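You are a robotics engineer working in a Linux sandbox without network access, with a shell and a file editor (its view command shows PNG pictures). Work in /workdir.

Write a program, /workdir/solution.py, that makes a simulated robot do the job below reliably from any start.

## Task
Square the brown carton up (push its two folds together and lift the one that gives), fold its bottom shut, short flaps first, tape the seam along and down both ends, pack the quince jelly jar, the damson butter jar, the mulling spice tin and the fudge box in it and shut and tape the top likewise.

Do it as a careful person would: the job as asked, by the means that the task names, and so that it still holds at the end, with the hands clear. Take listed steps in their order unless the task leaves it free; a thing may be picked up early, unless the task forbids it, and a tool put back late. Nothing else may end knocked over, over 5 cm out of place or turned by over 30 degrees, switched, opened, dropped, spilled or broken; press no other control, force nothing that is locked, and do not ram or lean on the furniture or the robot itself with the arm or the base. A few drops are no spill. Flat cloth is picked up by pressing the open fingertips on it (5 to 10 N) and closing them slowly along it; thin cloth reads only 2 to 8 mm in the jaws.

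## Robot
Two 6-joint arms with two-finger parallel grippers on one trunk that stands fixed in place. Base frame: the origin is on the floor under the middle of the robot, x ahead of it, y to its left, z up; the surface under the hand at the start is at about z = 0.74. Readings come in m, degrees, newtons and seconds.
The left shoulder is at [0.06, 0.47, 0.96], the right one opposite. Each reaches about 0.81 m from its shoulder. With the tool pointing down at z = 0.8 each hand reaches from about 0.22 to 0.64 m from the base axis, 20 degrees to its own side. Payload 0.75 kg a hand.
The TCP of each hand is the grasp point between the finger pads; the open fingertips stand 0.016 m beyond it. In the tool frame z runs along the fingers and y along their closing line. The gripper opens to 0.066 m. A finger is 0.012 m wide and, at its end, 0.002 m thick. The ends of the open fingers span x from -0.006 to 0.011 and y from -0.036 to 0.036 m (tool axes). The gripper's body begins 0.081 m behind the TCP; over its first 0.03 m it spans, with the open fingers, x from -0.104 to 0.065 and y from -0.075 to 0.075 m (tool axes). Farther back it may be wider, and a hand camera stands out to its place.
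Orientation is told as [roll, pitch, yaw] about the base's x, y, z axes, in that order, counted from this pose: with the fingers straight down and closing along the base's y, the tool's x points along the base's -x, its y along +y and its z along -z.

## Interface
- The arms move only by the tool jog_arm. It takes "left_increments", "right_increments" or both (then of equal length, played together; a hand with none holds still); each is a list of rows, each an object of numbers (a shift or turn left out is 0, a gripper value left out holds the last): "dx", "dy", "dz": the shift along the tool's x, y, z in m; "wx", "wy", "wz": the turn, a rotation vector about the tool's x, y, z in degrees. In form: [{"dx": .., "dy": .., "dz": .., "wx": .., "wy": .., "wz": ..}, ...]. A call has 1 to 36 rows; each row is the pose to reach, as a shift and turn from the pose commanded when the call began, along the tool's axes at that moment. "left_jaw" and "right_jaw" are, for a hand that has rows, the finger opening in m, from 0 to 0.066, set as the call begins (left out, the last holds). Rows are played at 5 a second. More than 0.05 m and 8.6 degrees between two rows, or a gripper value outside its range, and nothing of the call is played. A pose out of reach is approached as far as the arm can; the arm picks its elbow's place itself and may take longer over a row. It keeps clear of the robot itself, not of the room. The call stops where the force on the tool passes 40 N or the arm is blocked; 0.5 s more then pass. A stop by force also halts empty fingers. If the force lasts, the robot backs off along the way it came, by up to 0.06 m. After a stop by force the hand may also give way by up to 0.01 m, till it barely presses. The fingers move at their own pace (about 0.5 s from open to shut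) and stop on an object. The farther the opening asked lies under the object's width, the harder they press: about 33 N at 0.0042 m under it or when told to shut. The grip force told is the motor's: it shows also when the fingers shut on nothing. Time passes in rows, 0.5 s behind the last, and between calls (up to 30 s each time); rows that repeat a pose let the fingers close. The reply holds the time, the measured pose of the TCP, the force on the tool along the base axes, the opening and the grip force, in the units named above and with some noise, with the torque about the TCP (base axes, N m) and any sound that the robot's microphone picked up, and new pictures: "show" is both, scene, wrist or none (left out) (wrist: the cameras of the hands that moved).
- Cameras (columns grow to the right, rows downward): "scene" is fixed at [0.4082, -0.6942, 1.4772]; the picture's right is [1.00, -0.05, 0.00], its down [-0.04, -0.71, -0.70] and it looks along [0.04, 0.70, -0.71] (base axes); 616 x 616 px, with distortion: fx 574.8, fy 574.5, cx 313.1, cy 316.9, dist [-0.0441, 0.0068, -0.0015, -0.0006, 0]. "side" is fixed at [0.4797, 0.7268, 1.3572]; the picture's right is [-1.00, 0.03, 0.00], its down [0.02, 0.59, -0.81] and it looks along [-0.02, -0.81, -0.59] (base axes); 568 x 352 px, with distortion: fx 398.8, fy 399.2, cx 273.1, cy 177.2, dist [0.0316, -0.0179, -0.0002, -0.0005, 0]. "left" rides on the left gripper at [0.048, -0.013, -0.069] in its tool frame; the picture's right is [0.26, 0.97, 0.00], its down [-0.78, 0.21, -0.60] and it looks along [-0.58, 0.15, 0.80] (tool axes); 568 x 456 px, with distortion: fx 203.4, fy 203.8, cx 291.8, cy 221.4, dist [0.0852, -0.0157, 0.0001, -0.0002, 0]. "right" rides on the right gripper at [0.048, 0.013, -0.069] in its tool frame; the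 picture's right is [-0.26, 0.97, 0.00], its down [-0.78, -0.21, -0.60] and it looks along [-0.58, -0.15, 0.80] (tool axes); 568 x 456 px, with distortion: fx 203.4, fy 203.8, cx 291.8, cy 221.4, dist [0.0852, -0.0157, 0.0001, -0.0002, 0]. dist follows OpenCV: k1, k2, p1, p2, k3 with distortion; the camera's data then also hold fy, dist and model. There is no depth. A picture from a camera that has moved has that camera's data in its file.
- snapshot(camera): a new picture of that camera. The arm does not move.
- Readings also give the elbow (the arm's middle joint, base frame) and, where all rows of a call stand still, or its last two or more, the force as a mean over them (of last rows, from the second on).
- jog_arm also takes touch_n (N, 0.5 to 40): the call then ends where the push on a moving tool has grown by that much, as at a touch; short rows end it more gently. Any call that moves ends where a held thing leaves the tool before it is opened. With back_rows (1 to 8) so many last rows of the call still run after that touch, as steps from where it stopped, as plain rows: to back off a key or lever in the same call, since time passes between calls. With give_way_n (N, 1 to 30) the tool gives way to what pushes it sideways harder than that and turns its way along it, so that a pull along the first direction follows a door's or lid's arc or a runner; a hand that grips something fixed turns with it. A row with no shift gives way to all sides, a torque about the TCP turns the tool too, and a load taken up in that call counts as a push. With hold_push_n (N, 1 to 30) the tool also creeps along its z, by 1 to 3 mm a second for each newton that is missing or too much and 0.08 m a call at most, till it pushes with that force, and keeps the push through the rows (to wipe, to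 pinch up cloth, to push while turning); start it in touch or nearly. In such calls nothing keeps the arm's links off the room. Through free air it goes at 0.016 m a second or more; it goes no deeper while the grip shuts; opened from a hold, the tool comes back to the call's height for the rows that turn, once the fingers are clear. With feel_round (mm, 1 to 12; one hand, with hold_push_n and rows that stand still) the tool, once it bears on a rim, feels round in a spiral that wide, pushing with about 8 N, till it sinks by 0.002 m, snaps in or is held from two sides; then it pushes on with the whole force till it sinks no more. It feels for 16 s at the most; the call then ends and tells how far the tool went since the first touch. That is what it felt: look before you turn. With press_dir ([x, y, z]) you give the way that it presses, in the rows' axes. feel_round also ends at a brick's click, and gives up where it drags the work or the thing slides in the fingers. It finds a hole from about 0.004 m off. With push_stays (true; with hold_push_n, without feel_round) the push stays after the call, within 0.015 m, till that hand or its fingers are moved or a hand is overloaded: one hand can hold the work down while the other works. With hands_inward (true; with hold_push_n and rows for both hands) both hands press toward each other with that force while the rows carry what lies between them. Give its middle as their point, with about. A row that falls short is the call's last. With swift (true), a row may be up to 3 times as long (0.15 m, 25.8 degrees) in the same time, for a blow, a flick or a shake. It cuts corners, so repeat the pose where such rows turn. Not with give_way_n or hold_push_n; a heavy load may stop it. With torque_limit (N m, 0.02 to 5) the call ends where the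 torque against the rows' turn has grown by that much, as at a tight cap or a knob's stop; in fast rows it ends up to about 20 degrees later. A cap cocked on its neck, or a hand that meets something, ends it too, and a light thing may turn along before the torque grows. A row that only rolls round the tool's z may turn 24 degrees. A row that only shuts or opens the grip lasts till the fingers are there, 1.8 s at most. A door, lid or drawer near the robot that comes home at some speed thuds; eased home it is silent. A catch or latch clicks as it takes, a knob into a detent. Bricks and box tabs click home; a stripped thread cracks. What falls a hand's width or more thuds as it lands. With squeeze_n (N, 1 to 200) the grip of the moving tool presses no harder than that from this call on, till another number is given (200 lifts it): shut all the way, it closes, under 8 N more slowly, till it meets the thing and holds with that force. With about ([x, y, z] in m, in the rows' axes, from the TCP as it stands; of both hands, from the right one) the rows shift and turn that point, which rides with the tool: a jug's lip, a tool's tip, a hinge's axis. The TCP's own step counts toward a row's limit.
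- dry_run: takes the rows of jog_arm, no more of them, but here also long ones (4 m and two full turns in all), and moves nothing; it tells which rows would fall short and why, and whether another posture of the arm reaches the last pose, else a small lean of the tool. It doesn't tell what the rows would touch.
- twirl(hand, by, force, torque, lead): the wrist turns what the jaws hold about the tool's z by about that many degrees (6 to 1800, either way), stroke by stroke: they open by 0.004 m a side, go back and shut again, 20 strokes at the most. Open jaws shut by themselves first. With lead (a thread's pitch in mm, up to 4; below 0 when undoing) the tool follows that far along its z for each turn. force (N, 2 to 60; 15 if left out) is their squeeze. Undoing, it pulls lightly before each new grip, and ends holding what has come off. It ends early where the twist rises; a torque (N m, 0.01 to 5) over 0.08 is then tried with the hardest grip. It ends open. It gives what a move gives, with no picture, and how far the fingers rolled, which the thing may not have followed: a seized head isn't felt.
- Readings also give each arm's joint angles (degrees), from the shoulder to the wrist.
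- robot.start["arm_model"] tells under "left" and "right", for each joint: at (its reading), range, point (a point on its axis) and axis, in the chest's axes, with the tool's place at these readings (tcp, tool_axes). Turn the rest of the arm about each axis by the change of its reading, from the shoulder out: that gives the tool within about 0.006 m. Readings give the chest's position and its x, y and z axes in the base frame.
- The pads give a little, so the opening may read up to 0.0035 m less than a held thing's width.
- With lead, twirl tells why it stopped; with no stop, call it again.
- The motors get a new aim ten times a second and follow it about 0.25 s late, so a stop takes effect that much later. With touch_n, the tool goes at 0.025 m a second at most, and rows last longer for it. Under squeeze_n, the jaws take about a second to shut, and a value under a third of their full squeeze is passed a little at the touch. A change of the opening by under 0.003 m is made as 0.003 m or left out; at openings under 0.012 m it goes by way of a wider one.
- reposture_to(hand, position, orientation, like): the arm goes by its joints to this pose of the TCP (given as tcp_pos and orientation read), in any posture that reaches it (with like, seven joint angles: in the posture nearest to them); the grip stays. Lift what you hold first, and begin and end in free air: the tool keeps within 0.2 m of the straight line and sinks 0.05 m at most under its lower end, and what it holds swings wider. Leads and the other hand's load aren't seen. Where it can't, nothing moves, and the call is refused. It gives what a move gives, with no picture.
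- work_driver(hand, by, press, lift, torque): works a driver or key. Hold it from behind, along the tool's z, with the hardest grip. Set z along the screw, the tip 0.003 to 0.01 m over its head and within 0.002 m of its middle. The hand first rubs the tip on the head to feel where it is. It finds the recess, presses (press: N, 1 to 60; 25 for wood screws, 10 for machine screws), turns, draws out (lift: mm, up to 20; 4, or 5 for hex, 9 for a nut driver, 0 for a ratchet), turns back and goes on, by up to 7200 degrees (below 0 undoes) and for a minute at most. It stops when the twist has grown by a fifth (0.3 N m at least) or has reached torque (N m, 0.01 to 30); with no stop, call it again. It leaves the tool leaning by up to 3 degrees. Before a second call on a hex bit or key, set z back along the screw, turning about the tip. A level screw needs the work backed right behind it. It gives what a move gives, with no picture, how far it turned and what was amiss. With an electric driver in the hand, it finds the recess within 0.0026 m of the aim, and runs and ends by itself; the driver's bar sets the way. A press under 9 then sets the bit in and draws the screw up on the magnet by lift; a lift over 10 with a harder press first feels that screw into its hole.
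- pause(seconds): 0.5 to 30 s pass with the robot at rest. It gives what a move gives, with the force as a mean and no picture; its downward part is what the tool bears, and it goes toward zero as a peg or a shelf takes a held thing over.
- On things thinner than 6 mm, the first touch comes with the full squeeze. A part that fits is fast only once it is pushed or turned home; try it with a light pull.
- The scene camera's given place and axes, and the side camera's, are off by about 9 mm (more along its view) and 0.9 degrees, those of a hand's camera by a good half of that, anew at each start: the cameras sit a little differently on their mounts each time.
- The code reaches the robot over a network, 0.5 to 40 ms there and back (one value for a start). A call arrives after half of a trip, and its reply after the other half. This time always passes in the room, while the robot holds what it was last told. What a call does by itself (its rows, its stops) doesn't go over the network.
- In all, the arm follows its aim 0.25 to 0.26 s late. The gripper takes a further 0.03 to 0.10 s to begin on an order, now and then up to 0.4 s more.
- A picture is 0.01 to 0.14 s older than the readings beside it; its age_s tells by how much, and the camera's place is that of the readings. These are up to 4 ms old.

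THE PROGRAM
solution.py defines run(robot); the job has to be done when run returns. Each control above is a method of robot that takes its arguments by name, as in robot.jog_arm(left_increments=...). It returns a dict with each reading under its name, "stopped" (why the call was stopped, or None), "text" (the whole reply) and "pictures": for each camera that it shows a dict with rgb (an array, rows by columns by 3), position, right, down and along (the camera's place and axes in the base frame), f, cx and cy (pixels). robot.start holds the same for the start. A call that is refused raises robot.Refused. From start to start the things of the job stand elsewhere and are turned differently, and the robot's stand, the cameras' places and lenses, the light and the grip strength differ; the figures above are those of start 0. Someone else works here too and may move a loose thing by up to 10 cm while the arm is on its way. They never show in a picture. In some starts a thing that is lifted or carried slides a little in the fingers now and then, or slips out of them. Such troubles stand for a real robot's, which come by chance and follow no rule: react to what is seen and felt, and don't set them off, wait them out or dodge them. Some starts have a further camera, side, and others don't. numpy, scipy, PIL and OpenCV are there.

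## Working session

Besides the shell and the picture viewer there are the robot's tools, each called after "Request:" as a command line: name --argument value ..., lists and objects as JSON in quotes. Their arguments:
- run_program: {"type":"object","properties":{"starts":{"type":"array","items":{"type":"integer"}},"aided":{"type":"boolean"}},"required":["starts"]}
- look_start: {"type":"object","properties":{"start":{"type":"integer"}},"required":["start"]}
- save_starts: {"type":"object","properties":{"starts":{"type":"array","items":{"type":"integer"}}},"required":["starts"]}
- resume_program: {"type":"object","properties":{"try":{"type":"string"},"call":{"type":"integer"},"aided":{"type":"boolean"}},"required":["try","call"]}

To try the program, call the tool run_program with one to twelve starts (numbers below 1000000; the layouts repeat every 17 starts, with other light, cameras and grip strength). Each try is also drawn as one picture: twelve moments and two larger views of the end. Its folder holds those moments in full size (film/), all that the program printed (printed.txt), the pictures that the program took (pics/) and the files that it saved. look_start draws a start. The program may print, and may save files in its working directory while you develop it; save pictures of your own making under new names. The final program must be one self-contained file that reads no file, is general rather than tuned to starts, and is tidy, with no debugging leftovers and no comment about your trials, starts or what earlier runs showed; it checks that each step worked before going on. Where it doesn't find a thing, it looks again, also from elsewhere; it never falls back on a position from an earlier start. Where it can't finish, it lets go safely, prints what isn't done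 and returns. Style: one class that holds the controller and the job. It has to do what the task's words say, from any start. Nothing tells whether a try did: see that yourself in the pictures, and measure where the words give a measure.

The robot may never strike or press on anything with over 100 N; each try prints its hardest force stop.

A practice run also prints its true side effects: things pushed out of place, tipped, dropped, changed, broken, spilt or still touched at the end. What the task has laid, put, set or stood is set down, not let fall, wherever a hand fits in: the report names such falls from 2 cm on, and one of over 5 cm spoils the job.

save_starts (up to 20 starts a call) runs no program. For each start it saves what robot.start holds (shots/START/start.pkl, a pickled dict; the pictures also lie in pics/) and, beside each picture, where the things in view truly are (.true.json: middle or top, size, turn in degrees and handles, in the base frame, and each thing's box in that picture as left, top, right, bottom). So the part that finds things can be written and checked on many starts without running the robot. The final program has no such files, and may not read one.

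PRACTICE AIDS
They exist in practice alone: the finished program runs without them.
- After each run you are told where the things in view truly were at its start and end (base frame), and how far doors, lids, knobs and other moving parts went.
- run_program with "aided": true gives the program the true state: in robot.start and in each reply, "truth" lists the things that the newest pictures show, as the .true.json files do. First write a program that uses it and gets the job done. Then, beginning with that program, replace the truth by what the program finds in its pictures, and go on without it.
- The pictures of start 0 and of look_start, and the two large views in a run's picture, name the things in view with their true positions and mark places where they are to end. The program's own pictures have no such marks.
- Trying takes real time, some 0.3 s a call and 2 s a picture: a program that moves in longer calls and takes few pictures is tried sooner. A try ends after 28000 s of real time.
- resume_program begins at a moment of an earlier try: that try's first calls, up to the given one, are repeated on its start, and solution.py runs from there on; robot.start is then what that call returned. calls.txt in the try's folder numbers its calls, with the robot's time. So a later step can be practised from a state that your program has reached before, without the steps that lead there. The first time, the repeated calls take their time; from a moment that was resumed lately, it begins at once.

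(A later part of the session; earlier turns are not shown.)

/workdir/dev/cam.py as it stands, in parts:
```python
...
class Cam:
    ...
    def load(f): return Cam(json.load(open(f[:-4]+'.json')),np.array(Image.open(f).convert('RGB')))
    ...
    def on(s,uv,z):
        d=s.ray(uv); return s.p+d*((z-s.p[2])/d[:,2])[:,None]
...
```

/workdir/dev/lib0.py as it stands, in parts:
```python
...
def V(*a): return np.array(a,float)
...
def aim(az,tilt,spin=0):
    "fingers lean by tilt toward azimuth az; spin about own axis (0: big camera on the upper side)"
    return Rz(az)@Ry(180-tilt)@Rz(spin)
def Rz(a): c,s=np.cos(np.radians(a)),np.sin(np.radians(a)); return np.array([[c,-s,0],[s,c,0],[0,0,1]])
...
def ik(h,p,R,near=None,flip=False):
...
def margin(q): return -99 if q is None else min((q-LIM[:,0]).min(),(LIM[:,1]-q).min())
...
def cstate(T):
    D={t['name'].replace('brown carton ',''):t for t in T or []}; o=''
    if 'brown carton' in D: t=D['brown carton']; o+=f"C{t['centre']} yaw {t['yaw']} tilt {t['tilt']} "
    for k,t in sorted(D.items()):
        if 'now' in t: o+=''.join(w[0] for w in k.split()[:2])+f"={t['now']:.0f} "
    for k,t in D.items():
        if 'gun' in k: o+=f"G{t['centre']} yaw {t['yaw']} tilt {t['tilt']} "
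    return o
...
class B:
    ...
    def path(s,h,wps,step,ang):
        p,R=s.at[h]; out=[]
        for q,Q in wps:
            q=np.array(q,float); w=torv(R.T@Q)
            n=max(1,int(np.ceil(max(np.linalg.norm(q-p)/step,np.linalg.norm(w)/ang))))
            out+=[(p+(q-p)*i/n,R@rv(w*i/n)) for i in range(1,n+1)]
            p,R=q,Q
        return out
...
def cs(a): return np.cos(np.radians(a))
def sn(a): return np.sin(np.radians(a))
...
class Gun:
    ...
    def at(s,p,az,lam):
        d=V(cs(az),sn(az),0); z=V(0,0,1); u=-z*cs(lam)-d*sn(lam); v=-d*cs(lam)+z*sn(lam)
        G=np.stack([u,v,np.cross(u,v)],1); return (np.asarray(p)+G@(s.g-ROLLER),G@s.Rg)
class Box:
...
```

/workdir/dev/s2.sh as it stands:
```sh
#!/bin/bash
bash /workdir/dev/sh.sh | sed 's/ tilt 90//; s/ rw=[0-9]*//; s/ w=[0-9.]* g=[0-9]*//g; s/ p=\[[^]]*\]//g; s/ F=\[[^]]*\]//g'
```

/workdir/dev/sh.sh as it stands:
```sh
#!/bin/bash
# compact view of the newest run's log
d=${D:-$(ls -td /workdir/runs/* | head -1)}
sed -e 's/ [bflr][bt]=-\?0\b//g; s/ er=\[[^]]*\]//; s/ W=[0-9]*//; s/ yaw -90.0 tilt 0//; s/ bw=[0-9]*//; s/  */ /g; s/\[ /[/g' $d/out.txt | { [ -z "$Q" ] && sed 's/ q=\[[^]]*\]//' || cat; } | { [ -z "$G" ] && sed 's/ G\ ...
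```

View /tmp/m.png

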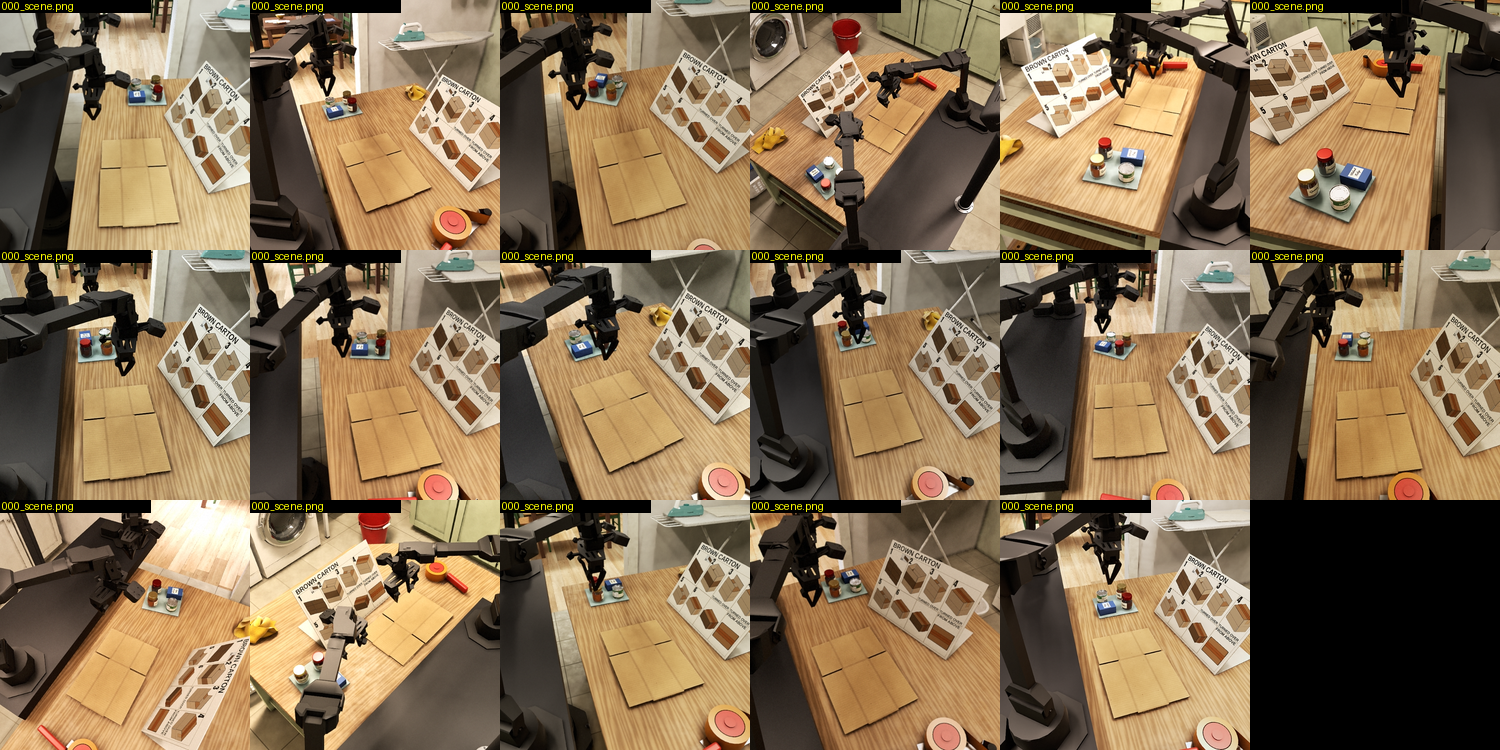

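```bash
cd /workdir; cat > dev/geo.py <<'EOT'
from lib0 import *
def boxpts(x,y,d,n=(4,5,3)):
    P=np.array(np.meshgrid(np.linspace(*x,n[0]),np.linspace(*y,n[1]),np.linspace(*d,n[2]))).reshape(3,-1).T
    return np.c_[P[:,:2],.016-P[:,2]]
def hand(w):
    P=[]
    for d in np.linspace(0,.092,16):
        for x in (max(-.03,-.006-d*.3),min(.04,.008+d*.38)):
            for y in (w/2,min(w/2+.003+d*.466,w/2+.042)): P+=[(x,y,.016-d),(x,-y,.016-d)]
    return np.r_[P,boxpts((-.03,.04),(-.075,.075),(.094,.12),(6,9,3)),boxpts((.04,.065),(-.025,.025),(.095,.115),(3,3,2)),boxpts((-.115,-.07),(-.03,.03),(.112,.155),(4,4,4)),boxpts((-.07,.035),(-.03,.03),(.13,.2),(5,3,4))]
def clear(P,long=(0,0),short=(0,0)):
    "P in carton frame (a,b,height over inside floor): signed distance to the solid round the funnel"
    out=np.full(P.shape[:-1],1.)
    for k,half,top,angs in ((0,.1045,.093,short),(1,.070,.097,long)):
        for s,ang in zip((1,-1),angs):
            u=s*P[...,k]-half; h=P[...,2]-top; o=np.abs(P[...,1-k])-(.072,.107)[k]
            t=np.array([sn(ang),cs(ang)]); e=.075*t
            dw=np.hypot(u,np.maximum(h,0)); c=np.clip(u*t[0]+h*t[1],0,.075); df=np.hypot(u-c*t[0],h-c*t[1])
            under=(u>0)&(u*t[1]-h*t[0]>0)&(h<e[1])
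            d=np.minimum(dw,df); d=np.where(o>0,np.hypot(d,o),np.where(under,-np.minimum(d,e[1]-h),d))
            out=np.minimum(out,d)
    return out.min(-1)
def best(c,A,a,b,zt,long,short,azs=range(0,360,15),off=(0,),w=.06,hnd='left'):
    G=hand(w); res=[]
    for az in azs:
        for t in range(0,55,5):
            for sp in (0,180):
                for o in off:
                    R=aim(az,t,sp); p=V(a-o*cs(az),b-o*sn(az),zt)-.016*R[:,2]
                    pw=V(*c,.748)+Rz(A)@p; Rw=Rz(A)@R
                    q=max((ik(hnd,pw,Rw,flip=f) for f in (0,1)),key=margin)
                    if margin(q)<5 or q[2]<24: continue
                    res.append((round(1000*clear(p+G@R.T,long,short)),az,t,sp,o))
    return max(res) if res else None
if __name__=='__main__':
  for c in ((.33,-.02),(.33,-.06),(.35,-.10),(.35,-.14)):
    for A in (0,-30,-60):
      for long,short in (((55,55),(0,0)),((55,55),(55,55))):
        print(c,f'd={np.hypot(c[0]-.06,c[1]-.47):.2f}',A,short[0],end=' ')
        for n,a,b,zt in (('jarR',0,-.04,.06),('jarL',0,.04,.06),('tinN',-.075,0,.04),('tinF',.075,0,.04)): print(n,best(c,A,a,b,zt,long,short),end=' ')
        for n,a in (('fN',-.062),('fF',.062)): print(n,best(c,A,a,0,.026,long,short,(0,180),(-.02,0,.02)),end=' ')
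        print()
EOT
cd dev; time python3 geo.py | sed 's/, /,/g'
```

```text
(0.33,-0.02) d=0.56 0 0 jarR (24,270,25,0,0) jarL (24,90,20,0,0) tinN (2,180,25,180,0) tinF (2,0,25,180,0) fN (3,180,5,180,0.02) fF (3,0,5,180,0.02) 
(0.33,-0.02) d=0.56 0 55 jarR (24,270,25,0,0) jarL (24,90,20,0,0) tinN (9,180,5,0,0) tinF (9,0,5,0,0) fN (4,180,0,180,0.02) fF (4,180,0,180,0) 
(0.33,-0.02) d=0.56 -30 0 jarR (24,270,25,0,0) jarL (24,90,25,0,0) tinN (2,180,25,180,0) tinF (2,0,25,180,0) fN (3,180,5,180,0.02) fF (3,0,5,180,0.02) 
(0.33,-0.02) d=0.56 -30 55 jarR (24,270,25,0,0) jarL (24,90,25,0,0) tinN (9,180,5,0,0) tinF (7,0,10,180,0) fN (4,180,0,180,0.02) fF (3,0,5,180,0.02) 
(0.33,-0.02) d=0.56 -60 0 jarR (24,270,25,0,0) jarL (24,90,25,0,0) tinN (2,180,25,180,0) tinF (2,0,20,0,0) fN (3,180,5,180,0.02) fF (-2,0,20,0,0.02) 
(0.33,-0.02) d=0.56 -60 55 jarR (24,270,25,0,0) jarL (24,90,25,0,0) tinN (7,180,10,180,0) tinF (5,0,15,0,0) fN (4,180,0,180,0.02) fF (3,0,5,0,0.02) 
(0.33,-0.06) d=0.59 0 0 jarR (24,270,25,0,0) jarL (20,90,10,0,0) tinN (-2,180,15,0,0) tinF (2,0,25,180,0) fN (3,180,5,180,0.02) fF (-2,0,20,180,0) 
(0.33,-0.06) d=0.59 0 55 jarR (24,270,25,0,0) jarL (20,90,10,0,0) tinN (9,180,5,0,0) tinF (2,0,25,180,0) fN (4,180,0,180,0.02) fF (0,0,15,180,0.02) 
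(0.33,-0.06) d=0.59 -30 0 jarR (24,270,25,0,0) jarL (20,90,10,0,0) tinN (2,180,20,0,0) tinF (2,0,25,180,0) fN (3,180,5,180,0.02) fF (-2,0,25,180,-0.02) 
(0.33,-0.06) d=0.59 -30 55 jarR (24,270,25,0,0) jarL (20,90,10,0,0) tinN (9,180,5,0,0) tinF (2,0,25,180,0) fN (4,180,0,180,0.02) fF (0,0,15,180,0.02) 
(0.33,-0.06) d=0.59 -60 0 jarR (24,270,25,0,0) jarL (23,90,15,0,0) tinN (1,180,20,180,0) tinF (0,0,25,0,0) fN (3,180,5,180,0.02) fF (-2,0,20,0,0.02) 
(0.33,-0.06) d=0.59 -60 55 jarR (24,270,25,0,0) jarL (23,90,15,0,0) tinN (7,180,10,180,0) tinF (0,0,25,0,0) fN (4,180,0,180,0.02) fF (0,0,15,0,0.02) 
(0.35,-0.1) d=0.64 0 0 jarR (24,270,25,0,0) jarL (9,270,5,180,0) tinN (-17,225,25,0,0) tinF (-17,315,25,0,0) fN (-51,0,30,0,-0.02) fF None 
(0.35,-0.1) d=0.64 0 55 jarR (24,270,25,0,0) jarL (9,270,5,180,0) tinN (-12,225,20,0,0) tinF (-15,300,25,0,0) fN (-29,0,20,0,0) fF None 
(0.35,-0.1) d=0.64 -30 0 jarR (10,285,25,0,0) jarL (-2,270,15,180,0) tinN (-10,180,5,0,0) tinF (-5,0,50,0,0) fN (-12,0,5,0,-0.02) fF (-5,0,50,0,-0.02) 
(0.35,-0.1) d=0.64 -30 55 jarR (16,285,25,0,0) jarL (-2,270,15,180,0) tinN (9,180,5,0,0) tinF (-5,0,50,0,0) fN (4,180,0,180,0) fF (-5,0,50,0,0.02) 
(0.35,-0.1) d=0.64 -60 0 jarR (-4,300,25,0,0) jarL (-6,45,20,0,0) tinN (-11,195,5,0,0) tinF (-5,0,50,0,0) fN (-12,0,5,0,-0.02) fF (-5,0,50,0,-0.02) 
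(0.35,-0.1) d=0.64 -60 55 jarR (8,300,30,0,0) jarL (8,60,30,0,0) tinN (7,180,5,180,0) tinF (-5,0,50,0,0) fN (4,180,0,180,0) fF (-5,0,50,0,0.02) 
(0.35,-0.14) d=0.68 0 0 jarR (3,285,35,0,0) jarL (-2,270,15,180,0) tinN (-25,240,30,0,0) tinF (-34,300,35,0,0) fN None fF None 
(0.35,-0.14) d=0.68 0 55 jarR (5,300,35,0,0) jarL (-2,270,15,180,0) tinN (-15,240,25,0,0) tinF (-34,300,35,0,0) fN None fF None 
(0.35,-0.14) d=0.68 -30 0 jarR (-11,300,35,0,0) jarL (-13,15,30,0,0) tinN (-36,255,30,0,0) tinF (-44,330,50,0,0) fN (-38,0,20,0,-0.02) fF None 
(0.35,-0.14) d=0.68 -30 55 jarR (5,300,35,0,0) jarL (-12,15,35,0,0) tinN (-6,0,10,180,0) tinF (-44,330,50,0,0) fN (-18,0,20,0,-0.02) fF None 
(0.35,-0.14) d=0.68 -60 0 jarR (-13,345,30,0,0) jarL (-13,15,30,0,0) tinN (-27,345,5,180,0) tinF None fN (-30,0,15,0,-0.02) fF (-9,0,40,0,0.02) 
(0.35,-0.14) d=0.68 -60 55 jarR (2,315,40,0,0) jarL (2,45,40,0,0) tinN (-3,0,5,0,0) tinF None fN (-8,0,15,0,-0.02) fF (-5,0,50,0,0.02) 
real	0m14.471s
user	0m14.462s
sys	0m0.057s
```

```bash
cd /workdir/dev; cat > an5.py <<'EOT'
from geo import *
def ev(c,A,a,b,zt,t,s,w,long,short):
    R=Ry(-s)@aim(-90,t); p=V(a,b,zt)-.016*R[:,2]
    q=ik('left',V(*c,.748)+Rz(A)@p,Rz(A)@R)
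    return round(1000*clear(p+hand(w)@R.T,long,short)),(None if q is None else q.round().astype(int))
for long in (35,55):
  for short in (0,50):
    print('long',long,'short',short)
    for name,a,zt,w in (('fudge',.055,.03,.06),('tin',-.055,.042,.06),('push',.045,.02,0.),('push',.04,.02,0.),('fudge0',.03,.026,.06),('fudge00',.0,.026,.06),('tin0',0,.04,.06),('jar',0,.06,.06)):
        r=[]
        for t in range(0,36,5):
          for s in range(0,36,5):
            for b in np.arange(-.04,.041,.01):
                if 'fudge' in name and abs(b)>.031: continue
                k,q=ev((.33,-.06),0,a,b,zt,t,s*np.sign(a),w,(long,long),(short,short))
                if q is not None and q[2]>22: r.append((k,-s,t,round(b,2),q.tolist()))
        r.sort(reverse=True); print('  ',name,a,r[0],r[1][:4],r[2][:4])
EOT
python3 an5.py | sed 's/np.float64//g'
```

```text
long 35 short 0
   fudge 0.055 (3, -20, 20, (-0.03), [62, 53, 61, -11, 39, -24]) (3, -20, 15, (-0.02)) (0, -25, 20, (-0.03))
   tin -0.055 (6, -20, 15, (-0.02), [60, 57, 50, 26, 71, -36]) (6, -25, 20, (-0.03)) (5, -20, 20, (-0.03))
   push 0.045 (2, -15, 25, (-0.04), [61, 54, 62, 0, 35, -32]) (2, -15, 15, (-0.02)) (2, -20, 25, (-0.04))
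   push 0.04 (3, -10, 15, (-0.02), [61, 57, 53, -2, 52, -30]) (2, -10, 25, (-0.04)) (2, -10, 20, (-0.04))
   fudge0 0.03 (6, -5, 20, (-0.03), [60, 56, 55, 8, 50, -35]) (5, -5, 10, (-0.01)) (5, -10, 20, (-0.03))
   fudge00 0.0 (6, 0, 20, (-0.03), [61, 54, 58, 12, 51, -35]) (6, 0, 15, (-0.03)) (6, 0, 10, (-0.01))
   tin0 0 (20, 0, 15, (-0.03), [62, 56, 49, 8, 61, -31]) (20, -5, 15, (-0.03)) (20, -10, 15, (-0.03))
   jar 0 (30, 0, 15, (-0.03), [62, 55, 48, 8, 64, -31]) (30, 0, 10, (-0.02)) (30, -5, 15, (-0.03))
long 35 short 50
   fudge 0.055 (3, -15, 15, (-0.02), [61, 56, 54, -7, 50, -27]) (3, -20, 20, (-0.03)) (3, -20, 15, (-0.02))
   tin -0.055 (10, -20, 20, (-0.04), [60, 58, 50, 29, 67, -37]) (8, -15, 10, (-0.01)) (7, -15, 15, (-0.02))
   push 0.045 (3, -5, 15, (-0.02), [59, 60, 47, 4, 58, -33]) (3, -10, 15, (-0.02)) (2, -10, 25, (-0.04))
   push 0.04 (4, -5, 20, (-0.04), [59, 60, 47, 7, 53, -35]) (3, 0, 10, (-0.01)) (3, -5, 20, (-0.03))
   fudge0 0.03 (6, 0, 10, (-0.01), [59, 62, 41, 5, 69, -32]) (6, -5, 20, (-0.03)) (5, -5, 10, (-0.01))
   fudge00 0.0 (6, 0, 20, (-0.03), [61, 54, 58, 12, 51, -35]) (6, 0, 15, (-0.03)) (6, 0, 10, (-0.01))
   tin0 0 (20, 0, 15, (-0.03), [62, 56, 49, 8, 61, -31]) (20, -5, 15, (-0.03)) (20, -10, 15, (-0.03))
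   jar 0 (32, 0, 15, (-0.03), [62, 55, 48, 8, 64, -31]) (32, 0, 10, (-0.02)) (32, -5, 15, (-0.03))
long 55 short 0
   fudge 0.055 (11, -25, 15, (-0.03), [65, 55, 58, -22, 44, -16]) (8, -20, 10, (-0.02)) (7, -20, 15, (-0.03))
   tin -0.055 (14, -25, 15, (-0.04), [59, 67, 31, 29, 82, -31]) (13, -25, 15, (-0.03)) (13, -25, 10, (-0.02))
   push 0.045 (10, -20, 20, (-0.04), [64, 55, 59, -12, 39, -22]) (10, -25, 20, (-0.04)) (9, -15, 10, (-0.02))
   push 0.04 (11, -15, 15, (-0.03), [63, 57, 53, -8, 50, -25]) (10, -15, 20, (-0.04)) (10, -15, 15, (-0.04))
   fudge0 0.03 (13, -10, 15, (-0.03), [62, 57, 51, -2, 54, -28]) (13, -15, 15, (-0.03)) (12, -10, 10, (-0.03))
   fudge00 0.0 (18, 0, 10, (-0.03), [63, 63, 39, 5, 70, -29]) (18, -5, 10, (-0.03)) (18, -10, 10, (-0.03))
   tin0 0 (27, 0, 10, (-0.03), [63, 62, 38, 5, 72, -28]) (27, 0, 5, (-0.01)) (27, -5, 10, (-0.03))
   jar 0 (30, 0, 15, (-0.02), [61, 52, 53, 8, 62, -32]) (30, 0, 15, (-0.03)) (30, 0, 10, (0.0))
long 55 short 50
   fudge 0.055 (11, -25, 15, (-0.03), [65, 55, 58, -22, 44, -16]) (10, -20, 15, (-0.03)) (10, -20, 10, (-0.02))
   tin -0.055 (17, -25, 15, (-0.04), [59, 67, 31, 29, 82, -31]) (15, -25, 20, (-0.04)) (14, -20, 5, (0.0))
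   push 0.045 (14, -10, 15, (-0.04), [62, 63, 41, -2, 58, -29]) (13, -10, 15, (-0.03)) (11, -15, 15, (-0.03))
   push 0.04 (14, -10, 15, (-0.04), [62, 62, 43, -2, 57, -29]) (13, -10, 15, (-0.03)) (11, -15, 15, (-0.03))
   fudge0 0.03 (14, -5, 10, (-0.03), [62, 65, 34, 0, 70, -29]) (13, -5, 10, (-0.02)) (13, -5, 5, (-0.01))
   fudge00 0.0 (18, 0, 10, (-0.03), [63, 63, 39, 5, 70, -29]) (18, -5, 10, (-0.03)) (18, -10, 10, (-0.03))
   tin0 0 (27, 0, 10, (-0.03), [63, 62, 38, 5, 72, -28]) (27, 0, 5, (-0.01)) (27, -5, 10, (-0.03))
   jar 0 (45, 0, 5, (-0.01), [63, 60, 37, 2, 79, -28]) (45, -5, 5, (-0.01)) (45, -10, 5, (-0.01))
```

```bash
cd /workdir; python3 dev/mont.py n=2 w=616 shots/3/pics/000_scene.png shots/12/pics/000_scene.png; python3 - <<'EOT'
import sys; sys.path.insert(0,'dev')
from cam import *
c=Cam.load('shots/3/pics/000_scene.png')
print(c.on([[545,505]],.833))
EOT
```

```text
2
[[-0.23648217  0.00794918  0.833     ]]
```

View /tmp/m.png

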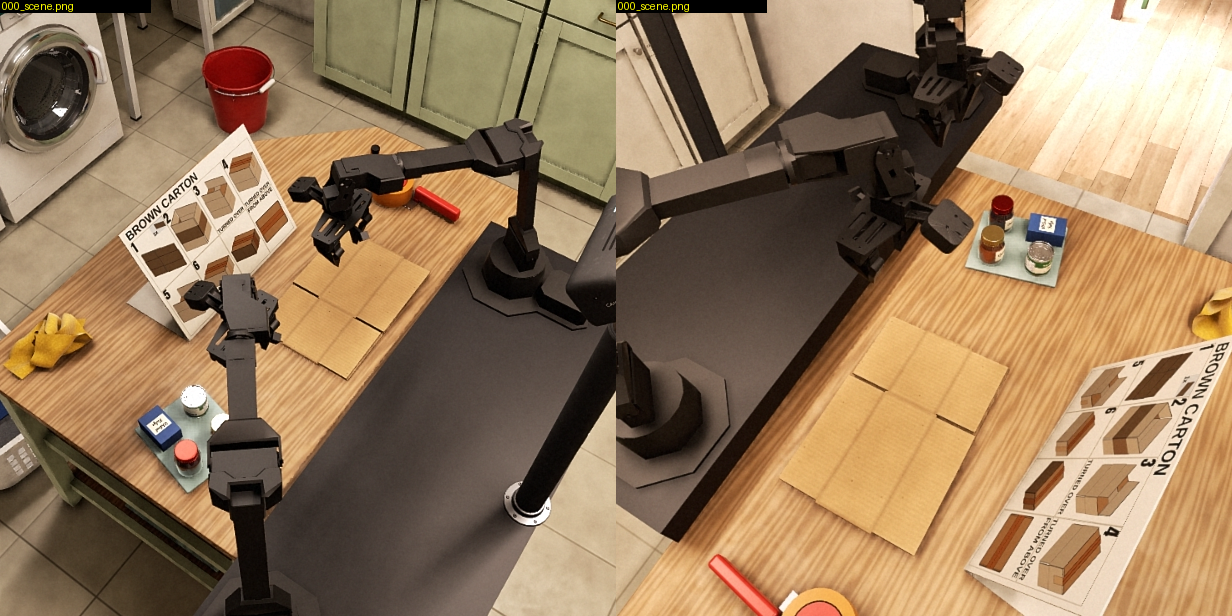

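```bash
cd /workdir/dev; cat > an6.py <<'EOT'
from lib0 import *
path=[(.15,-.05,0),(.11,-.05,0),(.11,0,0),(.06,0,0),(.02,0,10),(-.02,0,22),(-.06,0,36),(-.11,0,52),(-.11,-.03,58),(-.11,-.06,58),(-.11,-.06,30),(-.17,-.02,40)]
def ev(c,A,z,sg):
    X=Box((*c,z),A); g=Gun(-.05,-.006,sg,180); q=None; m=99; s5=99; q3=999; jump=0
    for i in range(len(path)-1):
      for f in (0,.33,.67,1):
        a,h,l=V(*path[i])*(1-f)+V(*path[i+1])*f
        q2=ik('right',*g.at(X.P(a,0,h),A+180,l),q)
        if q2 is None: return ' --- '
        if q is not None: jump=max(jump,np.abs(q2-q).max())
        q=q2; m=min(m,margin(q)); s5=min(s5,abs(q[4])); q3=min(q3,q[2])
    return f'{s5:2.0f}/{q3:2.0f}' if m>3 else f' m{m:3.0f}'
for z in (.916,.845):
  for c in ((.36,-.06),(.36,-.12),(.36,-.18),(.42,-.06),(.42,-.12),(.42,-.18)):
    print(z,c,' | '.join(f'A{A}: '+' '.join(ev(c,A,z,sg) for sg in (15,30,45,60)) for A in (-15,-30,-45,-60)))
EOT
python3 an6.py; cd ..; python3 - <<'EOT'
import sys; sys.path.insert(0,'dev')
from cam import *
c=Cam.load('shots/12/pics/000_scene.png')
print(c.on([[1107-616,366],[968-616,572]],.74))
c2=Cam.load('shots/3/pics/000_scene.png')
print(c2.on([[188,341],[296,237]],.74))
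for z in (.95,1.0,1.05): print(z,c2.on([[119,234],[243,124]],z))
EOT
```

```text
0.916 (0.36, -0.06) A-15:  m  2 13/74 37/59 57/33 | A-30:  6/102 19/89 43/72 65/48 | A-45:  6/75 14/57  ---   ---  | A-60: 13/33  ---   ---   --- 
0.916 (0.36, -0.12) A-15: 12/89 13/81 35/69 54/51 | A-30:  m -4 17/98 40/84 62/68 | A-45:  6/94 19/79 36/60 57/26 | A-60:  m -3  9/43  ---   --- 
0.916 (0.36, -0.18) A-15: 11/93 13/85 34/75 54/61 | A-30:  m -1 17/101 39/90 60/75 | A-45:  5/109 19/96 40/81 58/62 | A-60:  5/87 13/71 33/49  --- 
0.916 (0.42, -0.06) A-15:  m  1 10/52 31/23  ---  | A-30:  7/87 19/77 43/59 67/27 | A-45:  4/76 19/58  ---   ---  | A-60:  m -0  ---   ---   --- 
0.916 (0.42, -0.12) A-15: 17/71  9/61 28/43  ---  | A-30:  9/92 16/83 39/68 62/47 | A-45:  5/94 19/80 40/61 61/26 | A-60:  m  2 10/42  ---   --- 
0.916 (0.42, -0.18) A-15: 18/75  3/66 25/52 46/28 | A-30:  m -3 14/86 37/74 58/56 | A-45:  m  2 18/97 41/81 61/63 | A-60:  6/86 15/70 34/47  --- 
0.845 (0.36, -0.06) A-15:  m -4  3/82 24/70 47/54 | A-30:  m  3  6/95 30/80 52/61 | A-45:  m  2  6/65 23/40  ---  | A-60:  m  1  ---   ---   --- 
0.845 (0.36, -0.12) A-15:  m -1  2/88 22/79 43/66 | A-30:  m  2  4/106 27/96 49/82 | A-45: 21/98  6/86 24/69 44/47 | A-60:  m -4  m  0  ---   --- 
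0.845 (0.36, -0.18) A-15:  m -0  5/93 20/85 41/74 | A-30:  m -0  3/109 25/100 47/89 | A-45:  m -0  5/102 28/89 45/73 | A-60:  m  0  5/78 19/60 40/32
0.845 (0.42, -0.06) A-15:  m -5  4/62 22/46  ---  | A-30:  m -1  6/85 30/72 54/53 | A-45: 17/81  8/66 28/41  ---  | A-60:  m -3  ---   ---   --- 
0.845 (0.42, -0.12) A-15:  m -4  6/70 19/58 38/38 | A-30:  m  0  4/90 26/79 49/64 | A-45:  m -3  7/87 29/70 49/47 | A-60:  m -3  3/53  ---   --- 
0.845 (0.42, -0.18) A-15:  m -4  9/74 16/65 35/50 | A-30:  m -3  2/93 23/84 46/71 | A-45:  m  2  5/103 28/90 49/73 | A-60: 21/91  6/77 21/59 42/25
[[ 0.66089007  0.01227153  0.74      ]
 [ 0.58974618 -0.42383841  0.74      ]]
[[ 0.59714435  0.05819031  0.74      ]
 [ 0.57265355 -0.33289121  0.74      ]]
0.95 [[ 0.78501398  0.02048685  0.95      ]
 [ 0.77550984 -0.40716755  0.95      ]]
1.0 [[ 0.7472128   0.04726797  1.        ]
 [ 0.73807616 -0.36385042  1.        ]]
1.05 [[ 0.70941163  0.07404908  1.05      ]
 [ 0.70064248 -0.32053329  1.05      ]]
```

```bash
cd /workdir; python3 - <<'EOT'
import sys; sys.path.insert(0,'dev')
from lib0 import *
lg=pickle.load(open('runs/034_start1/log.pkl','rb'))
seen={}
for e in lg:
    if e['n']>=118:
        for t in e['L'].get('truth') or []: seen[t['name']]=t
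c=V(.3935,-.135,0); M=Rz(-27.2)
for k,t in seen.items():
    if 'carton' in k: print(k[13:],{a:(np.round(M.T@(V(*t[a])-c),4).tolist()) for a in ('centre','pivot') if a in t},t.get('now'),t.get('size'))
for e in lg[:12]:
    print(e['n'],e['tag'],cstate(e['L'].get('truth'))[:70],np.round(e['at']['right'][0],3), np.round((V(*e['L']['right_tcp_pos'])-e['at']['right'][0])*1000))
print(lg[-3]['L'].keys()); print([e['L']['text'] for e in lg if 'snap,' in e['L']['text']][0][-600:])
EOT
D=runs/021_start1 C=150 bash dev/sh.sh | head -34 | sed 's/ p=\[[^]]*\]//g; s/ w=[0-9.]* g=[0-9]*//g'
```

```text
 {'centre': [-0.0005, -0.0767, 0.866]} None [0.22, 0.101, 0.004]
inside {} None [0.208, 0.138]
back bottom flap {'centre': [0.0, 0.0382, 0.917], 'pivot': [0.0005, 0.0767, 0.917]} 90.3 None
left bottom flap {'centre': [-0.0738, 0.0003, 0.913], 'pivot': [-0.1118, -0.0001, 0.913]} 90.0 None
back wall {'centre': [0.0005, 0.0767, 0.866], 'pivot': [0.1105, 0.0748, 0.866]} 90.1 None
right bottom flap {'centre': [0.0738, -0.0003, 0.913], 'pivot': [0.1123, -0.0008, 0.913]} 90.0 None
front bottom flap {'centre': [-0.0, -0.0382, 0.917], 'pivot': [-0.0005, -0.0767, 0.917]} 90.3 None
left wall {'centre': [-0.1118, -0.0001, 0.866], 'pivot': [-0.11, 0.075, 0.866]} 89.9 None
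right wall {'centre': [0.1123, -0.0008, 0.866], 'pivot': [0.11, -0.075, 0.866]} 89.9 None
back top flap {'centre': [0.0005, 0.0767, 0.778], 'pivot': [0.0005, 0.0767, 0.816]} 0.2 None
left top flap {'centre': [-0.1118, -0.0001, 0.782], 'pivot': [-0.1118, -0.0001, 0.82]} -0.1 None
front top flap {'centre': [-0.0, -0.0776, 0.778], 'pivot': [-0.0005, -0.0767, 0.816]} -0.2 None
1 post C[0.42, -0.14, 0.742] yaw -90.0 tilt 0 bb=0 bt=0 bw=178 fb=0 ft=0 lb=0 [ 0.268 -0.111  1.067] [0. 0. 0.]
2 post C[0.42, -0.14, 0.742] yaw -90.0 tilt 0 bb=0 bt=0 bw=178 lb=0 lt=0 lw=2 [ 0.42  -0.439  0.805] [1. 0. 1.]
3 over C[0.42, -0.14, 0.742] yaw -90.0 tilt 0 bb=0 bt=0 bw=178 lb=0 lt=0 lw=2 [ 0.42  -0.434  0.775] [ 2. -1.  1.]
4 feel C[0.42, -0.14, 0.742] yaw -90.0 tilt 0 bb=0 bt=0 bw=178 lb=0 lt=0 lw=2 [ 0.42  -0.434  0.768] [ 1. -0.  1.]
5 feel C[0.42, -0.14, 0.742] yaw -90.0 tilt 0 bb=0 bt=0 bw=178 lb=0 lt=0 lw=2 [ 0.42  -0.434  0.761] [ 1. -0.  1.]
6 feel C[0.42, -0.14, 0.742] yaw -90.0 tilt 0 bb=0 bt=0 bw=178 lb=0 lt=0 lw=2 [ 0.42  -0.434  0.754] [3. 0. 7.]
7  C[0.42, -0.14, 0.742] yaw -90.0 tilt 0 bb=0 bt=0 bw=178 ft=0 lb=0 lt=0 [ 0.42  -0.409  0.763] [ 1. -1. -1.]
8 c=0.006 C[0.419, -0.138, 0.742] yaw -90.0 tilt 0 bb=0 bt=0 bw=178 ft=0 lb=0 lt [ 0.42  -0.403  0.763] [ 1. -3. -1.]
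9 c=0.012 C[0.419, -0.137, 0.742] yaw -90.0 tilt 0 bb=0 bt=0 bw=178 ft=0 lb=0 lt [ 0.42  -0.397  0.763] [ 2. -8. -1.]
10 c=0.018 C[0.419, -0.135, 0.742] yaw -91.0 tilt 0 bb=0 bt=0 bw=178 ft=0 lb=0 lt [ 0.42  -0.391  0.763] [  2. -12.  -1.]
11 a=9 C[0.419, -0.134, 0.743] yaw -91.0 tilt 1 bt=0 bw=173 fb=0 ft=0 lb=0 lt [ 0.42  -0.389  0.784] [  1. -12.  -3.]
12 45 C[0.419, -0.136, 0.744] yaw -91.0 tilt 1 bt=0 bw=139 fb=0 ft=0 lb=0 lt [ 0.42  -0.36   0.863] [ 1. -6. -1.]
dict_keys(['stopped', 'text', 'time', 'left_tcp_pos', 'left_orientation', 'left_wrist_force', 'left_ft_torque', 'left_grip_width', 'left_grasp_force', 'left_joint angles', 'left_elbow', 'right_tcp_pos', 'right_orientation', 'right_wrist_force', 'right_ft_torque', 'right_grip_width', 'right_grasp_force', 'right_joint angles', 'right_elbow', "left joints allow a turn about the tool's z of", 'chest position', 'chest axes', 'stops so far', 'truth', 'pictures', 'taken'])
3.8, 63.7, 46.9, -86.5]
left_elbow: [0.237, 0.2912, 1.133]
right_tcp_pos: [0.1906, -0.0321, 1.0311]
right_orientation: [-57.2, -34.1, 109.0]
right_wrist_force: [-2.9, 3.1, 1.6]
right_ft_torque: [0.42, 0.58, 0.36]
right_grip_width: 0.0221
right_grasp_force: 32.9
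right_joint angles: [91.5, 0.2, 0.0, 117.4, -78.4, 46.5, 52.6]
right_elbow: [0.058, -0.4091, 1.26]
right joints allow a turn about the tool's z of: [120.0, -220.0]
chest position: [-0.0002, 0.0, 0.96]
chest axes: [[1.0, 0.0, 0.0003], [0.0, 1.0, -0.0001], [-0.0003, 0.0001, 1.0]]
heard: snap, rip, snap
stops so far: 1, the hardest at 40 N

[1] post t=2.1 C[0.42, -0.14, 0.742] lw=2 rw=2  | l e=[-1 0 2] F=[-14 14 3]
[2] post t=5.1 C[0.42, -0.14, 0.742] lw=2 rw=2 | r e=[1 0 1] F=[3 0 6]
[3] over t=6.0 C[0.42, -0.14, 0.742] lw=2 rw=2 | l e=[2 1 2] F=[-13 14 4] | r e=[2 -1 1] F=[
[4] feel t=6.8 C[0.42, -0.14, 0.742] lw=2 rw=2 | l e=[2 0 2] F=[-11 13 5] | r e=[1 0 1] F=[0
[5] feel t=7.5 C[0.42, -0.14, 0.742] lw=2 rw=2 | l e=[2 0 2] F=[-11 12 5] | r e=[1 0 1] F=[2
[6] feel t=8.2 C[0.42, -0.14, 0.742] lw=2 rw=2 | l e=[3 -1 6] F=[-14 16 10] | r e=[3 0 7] F=
felt {'left': np.float64(0.7453), 'right': np.float64(0.7457)}
[7] t=9.5 C[0.42, -0.14, 0.742] lw=2 rw=2  | l e=[2 1 1] F=[-16 18 5] | r e=[1 -1 -1] F=[12 
[8] c=0.006 t=10.3 C[0.419, -0.138, 0.742] lw=2 rw=2  | r e=[1 -3 -1] F=[8 -3 -7]
[9] c=0.012 t=11.1 C[0.419, -0.137, 0.742] lw=2 rw=2  | r e=[2 -8 -1] F=[5 -8 -7]
[10] c=0.018 t=11.8 C[0.419, -0.135, 0.742] yaw -91.0 tilt 0 lw=2 rw=2  | r e=[2 -12 -1] F=[5 -12 -7]
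[11] a=9 t=12.9 C[0.419, -0.134, 0.743] yaw -91.0 tilt 1 lw=7 rw=7  | r e=[1 -12 -3] F=[7 -11 -9]
[12] 45 t=16.2 C[0.419, -0.136, 0.744] yaw -91.0 tilt 1 lw=41 rw=41  | r e=[1 -6 -1] F=[-2 -5 -8]
[13] 90 t=19.1 C[0.418, -0.141, 0.746] yaw -91.0 tilt 2 lw=94 rw=94  | l e=[5 5 -2] F=[3 0 3] | r p=[0.422 -0.256 
[14] 100 t=20.5 C[0.418, -0.141, 0.746] yaw -90.0 tilt 2 lw=104 rw=104  | r e=[3 1 7] F=[-11 -6 8]
[15] 110 t=21.8 C[0.423, -0.143, 0.748] yaw -92.0 tilt 3 lw=111 rw=111  | r e=[6 -10 10] F=[-14 -19 15]
[16] 120 t=23.1 C[0.426, -0.18, 0.759] yaw -92.0 tilt 9 lw=135 rw=135  | r e=[11 -23 0] F=[-12 -29 7]
[17] 130 t=24.2 stopped in row 3 (right hand): the force on the tool passed its limit at 40 N (the readings are from after the stop); the commanded po
[18] pause t=26.7 C[0.427, -0.179, 0.759] yaw -92.0 tilt 9 lw=135 rw=135 
[19] release t=30.0 C[0.43, -0.144, 0.742] yaw -94.0 tilt 0 lw=56 rw=56  | r e=[-1 2 4] F=[0 2 -8]
[20] left away t=32.8 C[0.43, -0.144, 0.742] yaw -94.0 tilt 0 rw=56 | l e=[14 13 1] F=[13 -8 0]
[21] before t=38.1 C[0.43, -0.144, 0.742] yaw -94.0 tilt 0 lw=56 rw=56  | r e=[0 4 6] F=[-2 4 6]
[23] in t=40.3 C[0.437, -0.143, 0.742] yaw -91.0 tilt 0 bb=1 lw=58 rw=58  | r e=[0 3 8] F=[-4 -7 7]
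[24] jaw 0.0 t=41.8 C[0.436, -0.147, 0.743] yaw -91.0 tilt 1 bb=1 ft=1 lw=60 rw=60  | r e=[2 3 8] F=[-3 -7 9]
[26] up t=43.3 C[0.432, -0.195, 0.835] yaw -92.0 tilt 1 bb=1 lw=78 rw=78  | r e=[-1 0 4] F=[1 2 -10]
[27] pitch t=47.0 C[0.3, -0.109, 0.951] yaw -90.0 tilt 88 bb=1 lw=78 rw=78  | r e=[-2 1 10] F=[-16 -15 -8]
[29] yaw t=50.6 C[0.409, -0.037, 0.931] yaw -179.0 tilt 89 bb=1 lw=78 rw=78  | r e=[-1 1 6] F=[13 12 2]
[31] down t=52.3 C[0.411, -0.036, 0.871] yaw -180.0 tilt 90 bb=1 lw=78 rw=78  | r e=[0 1 9] F=[2 2 5] |{'name': 'b
```

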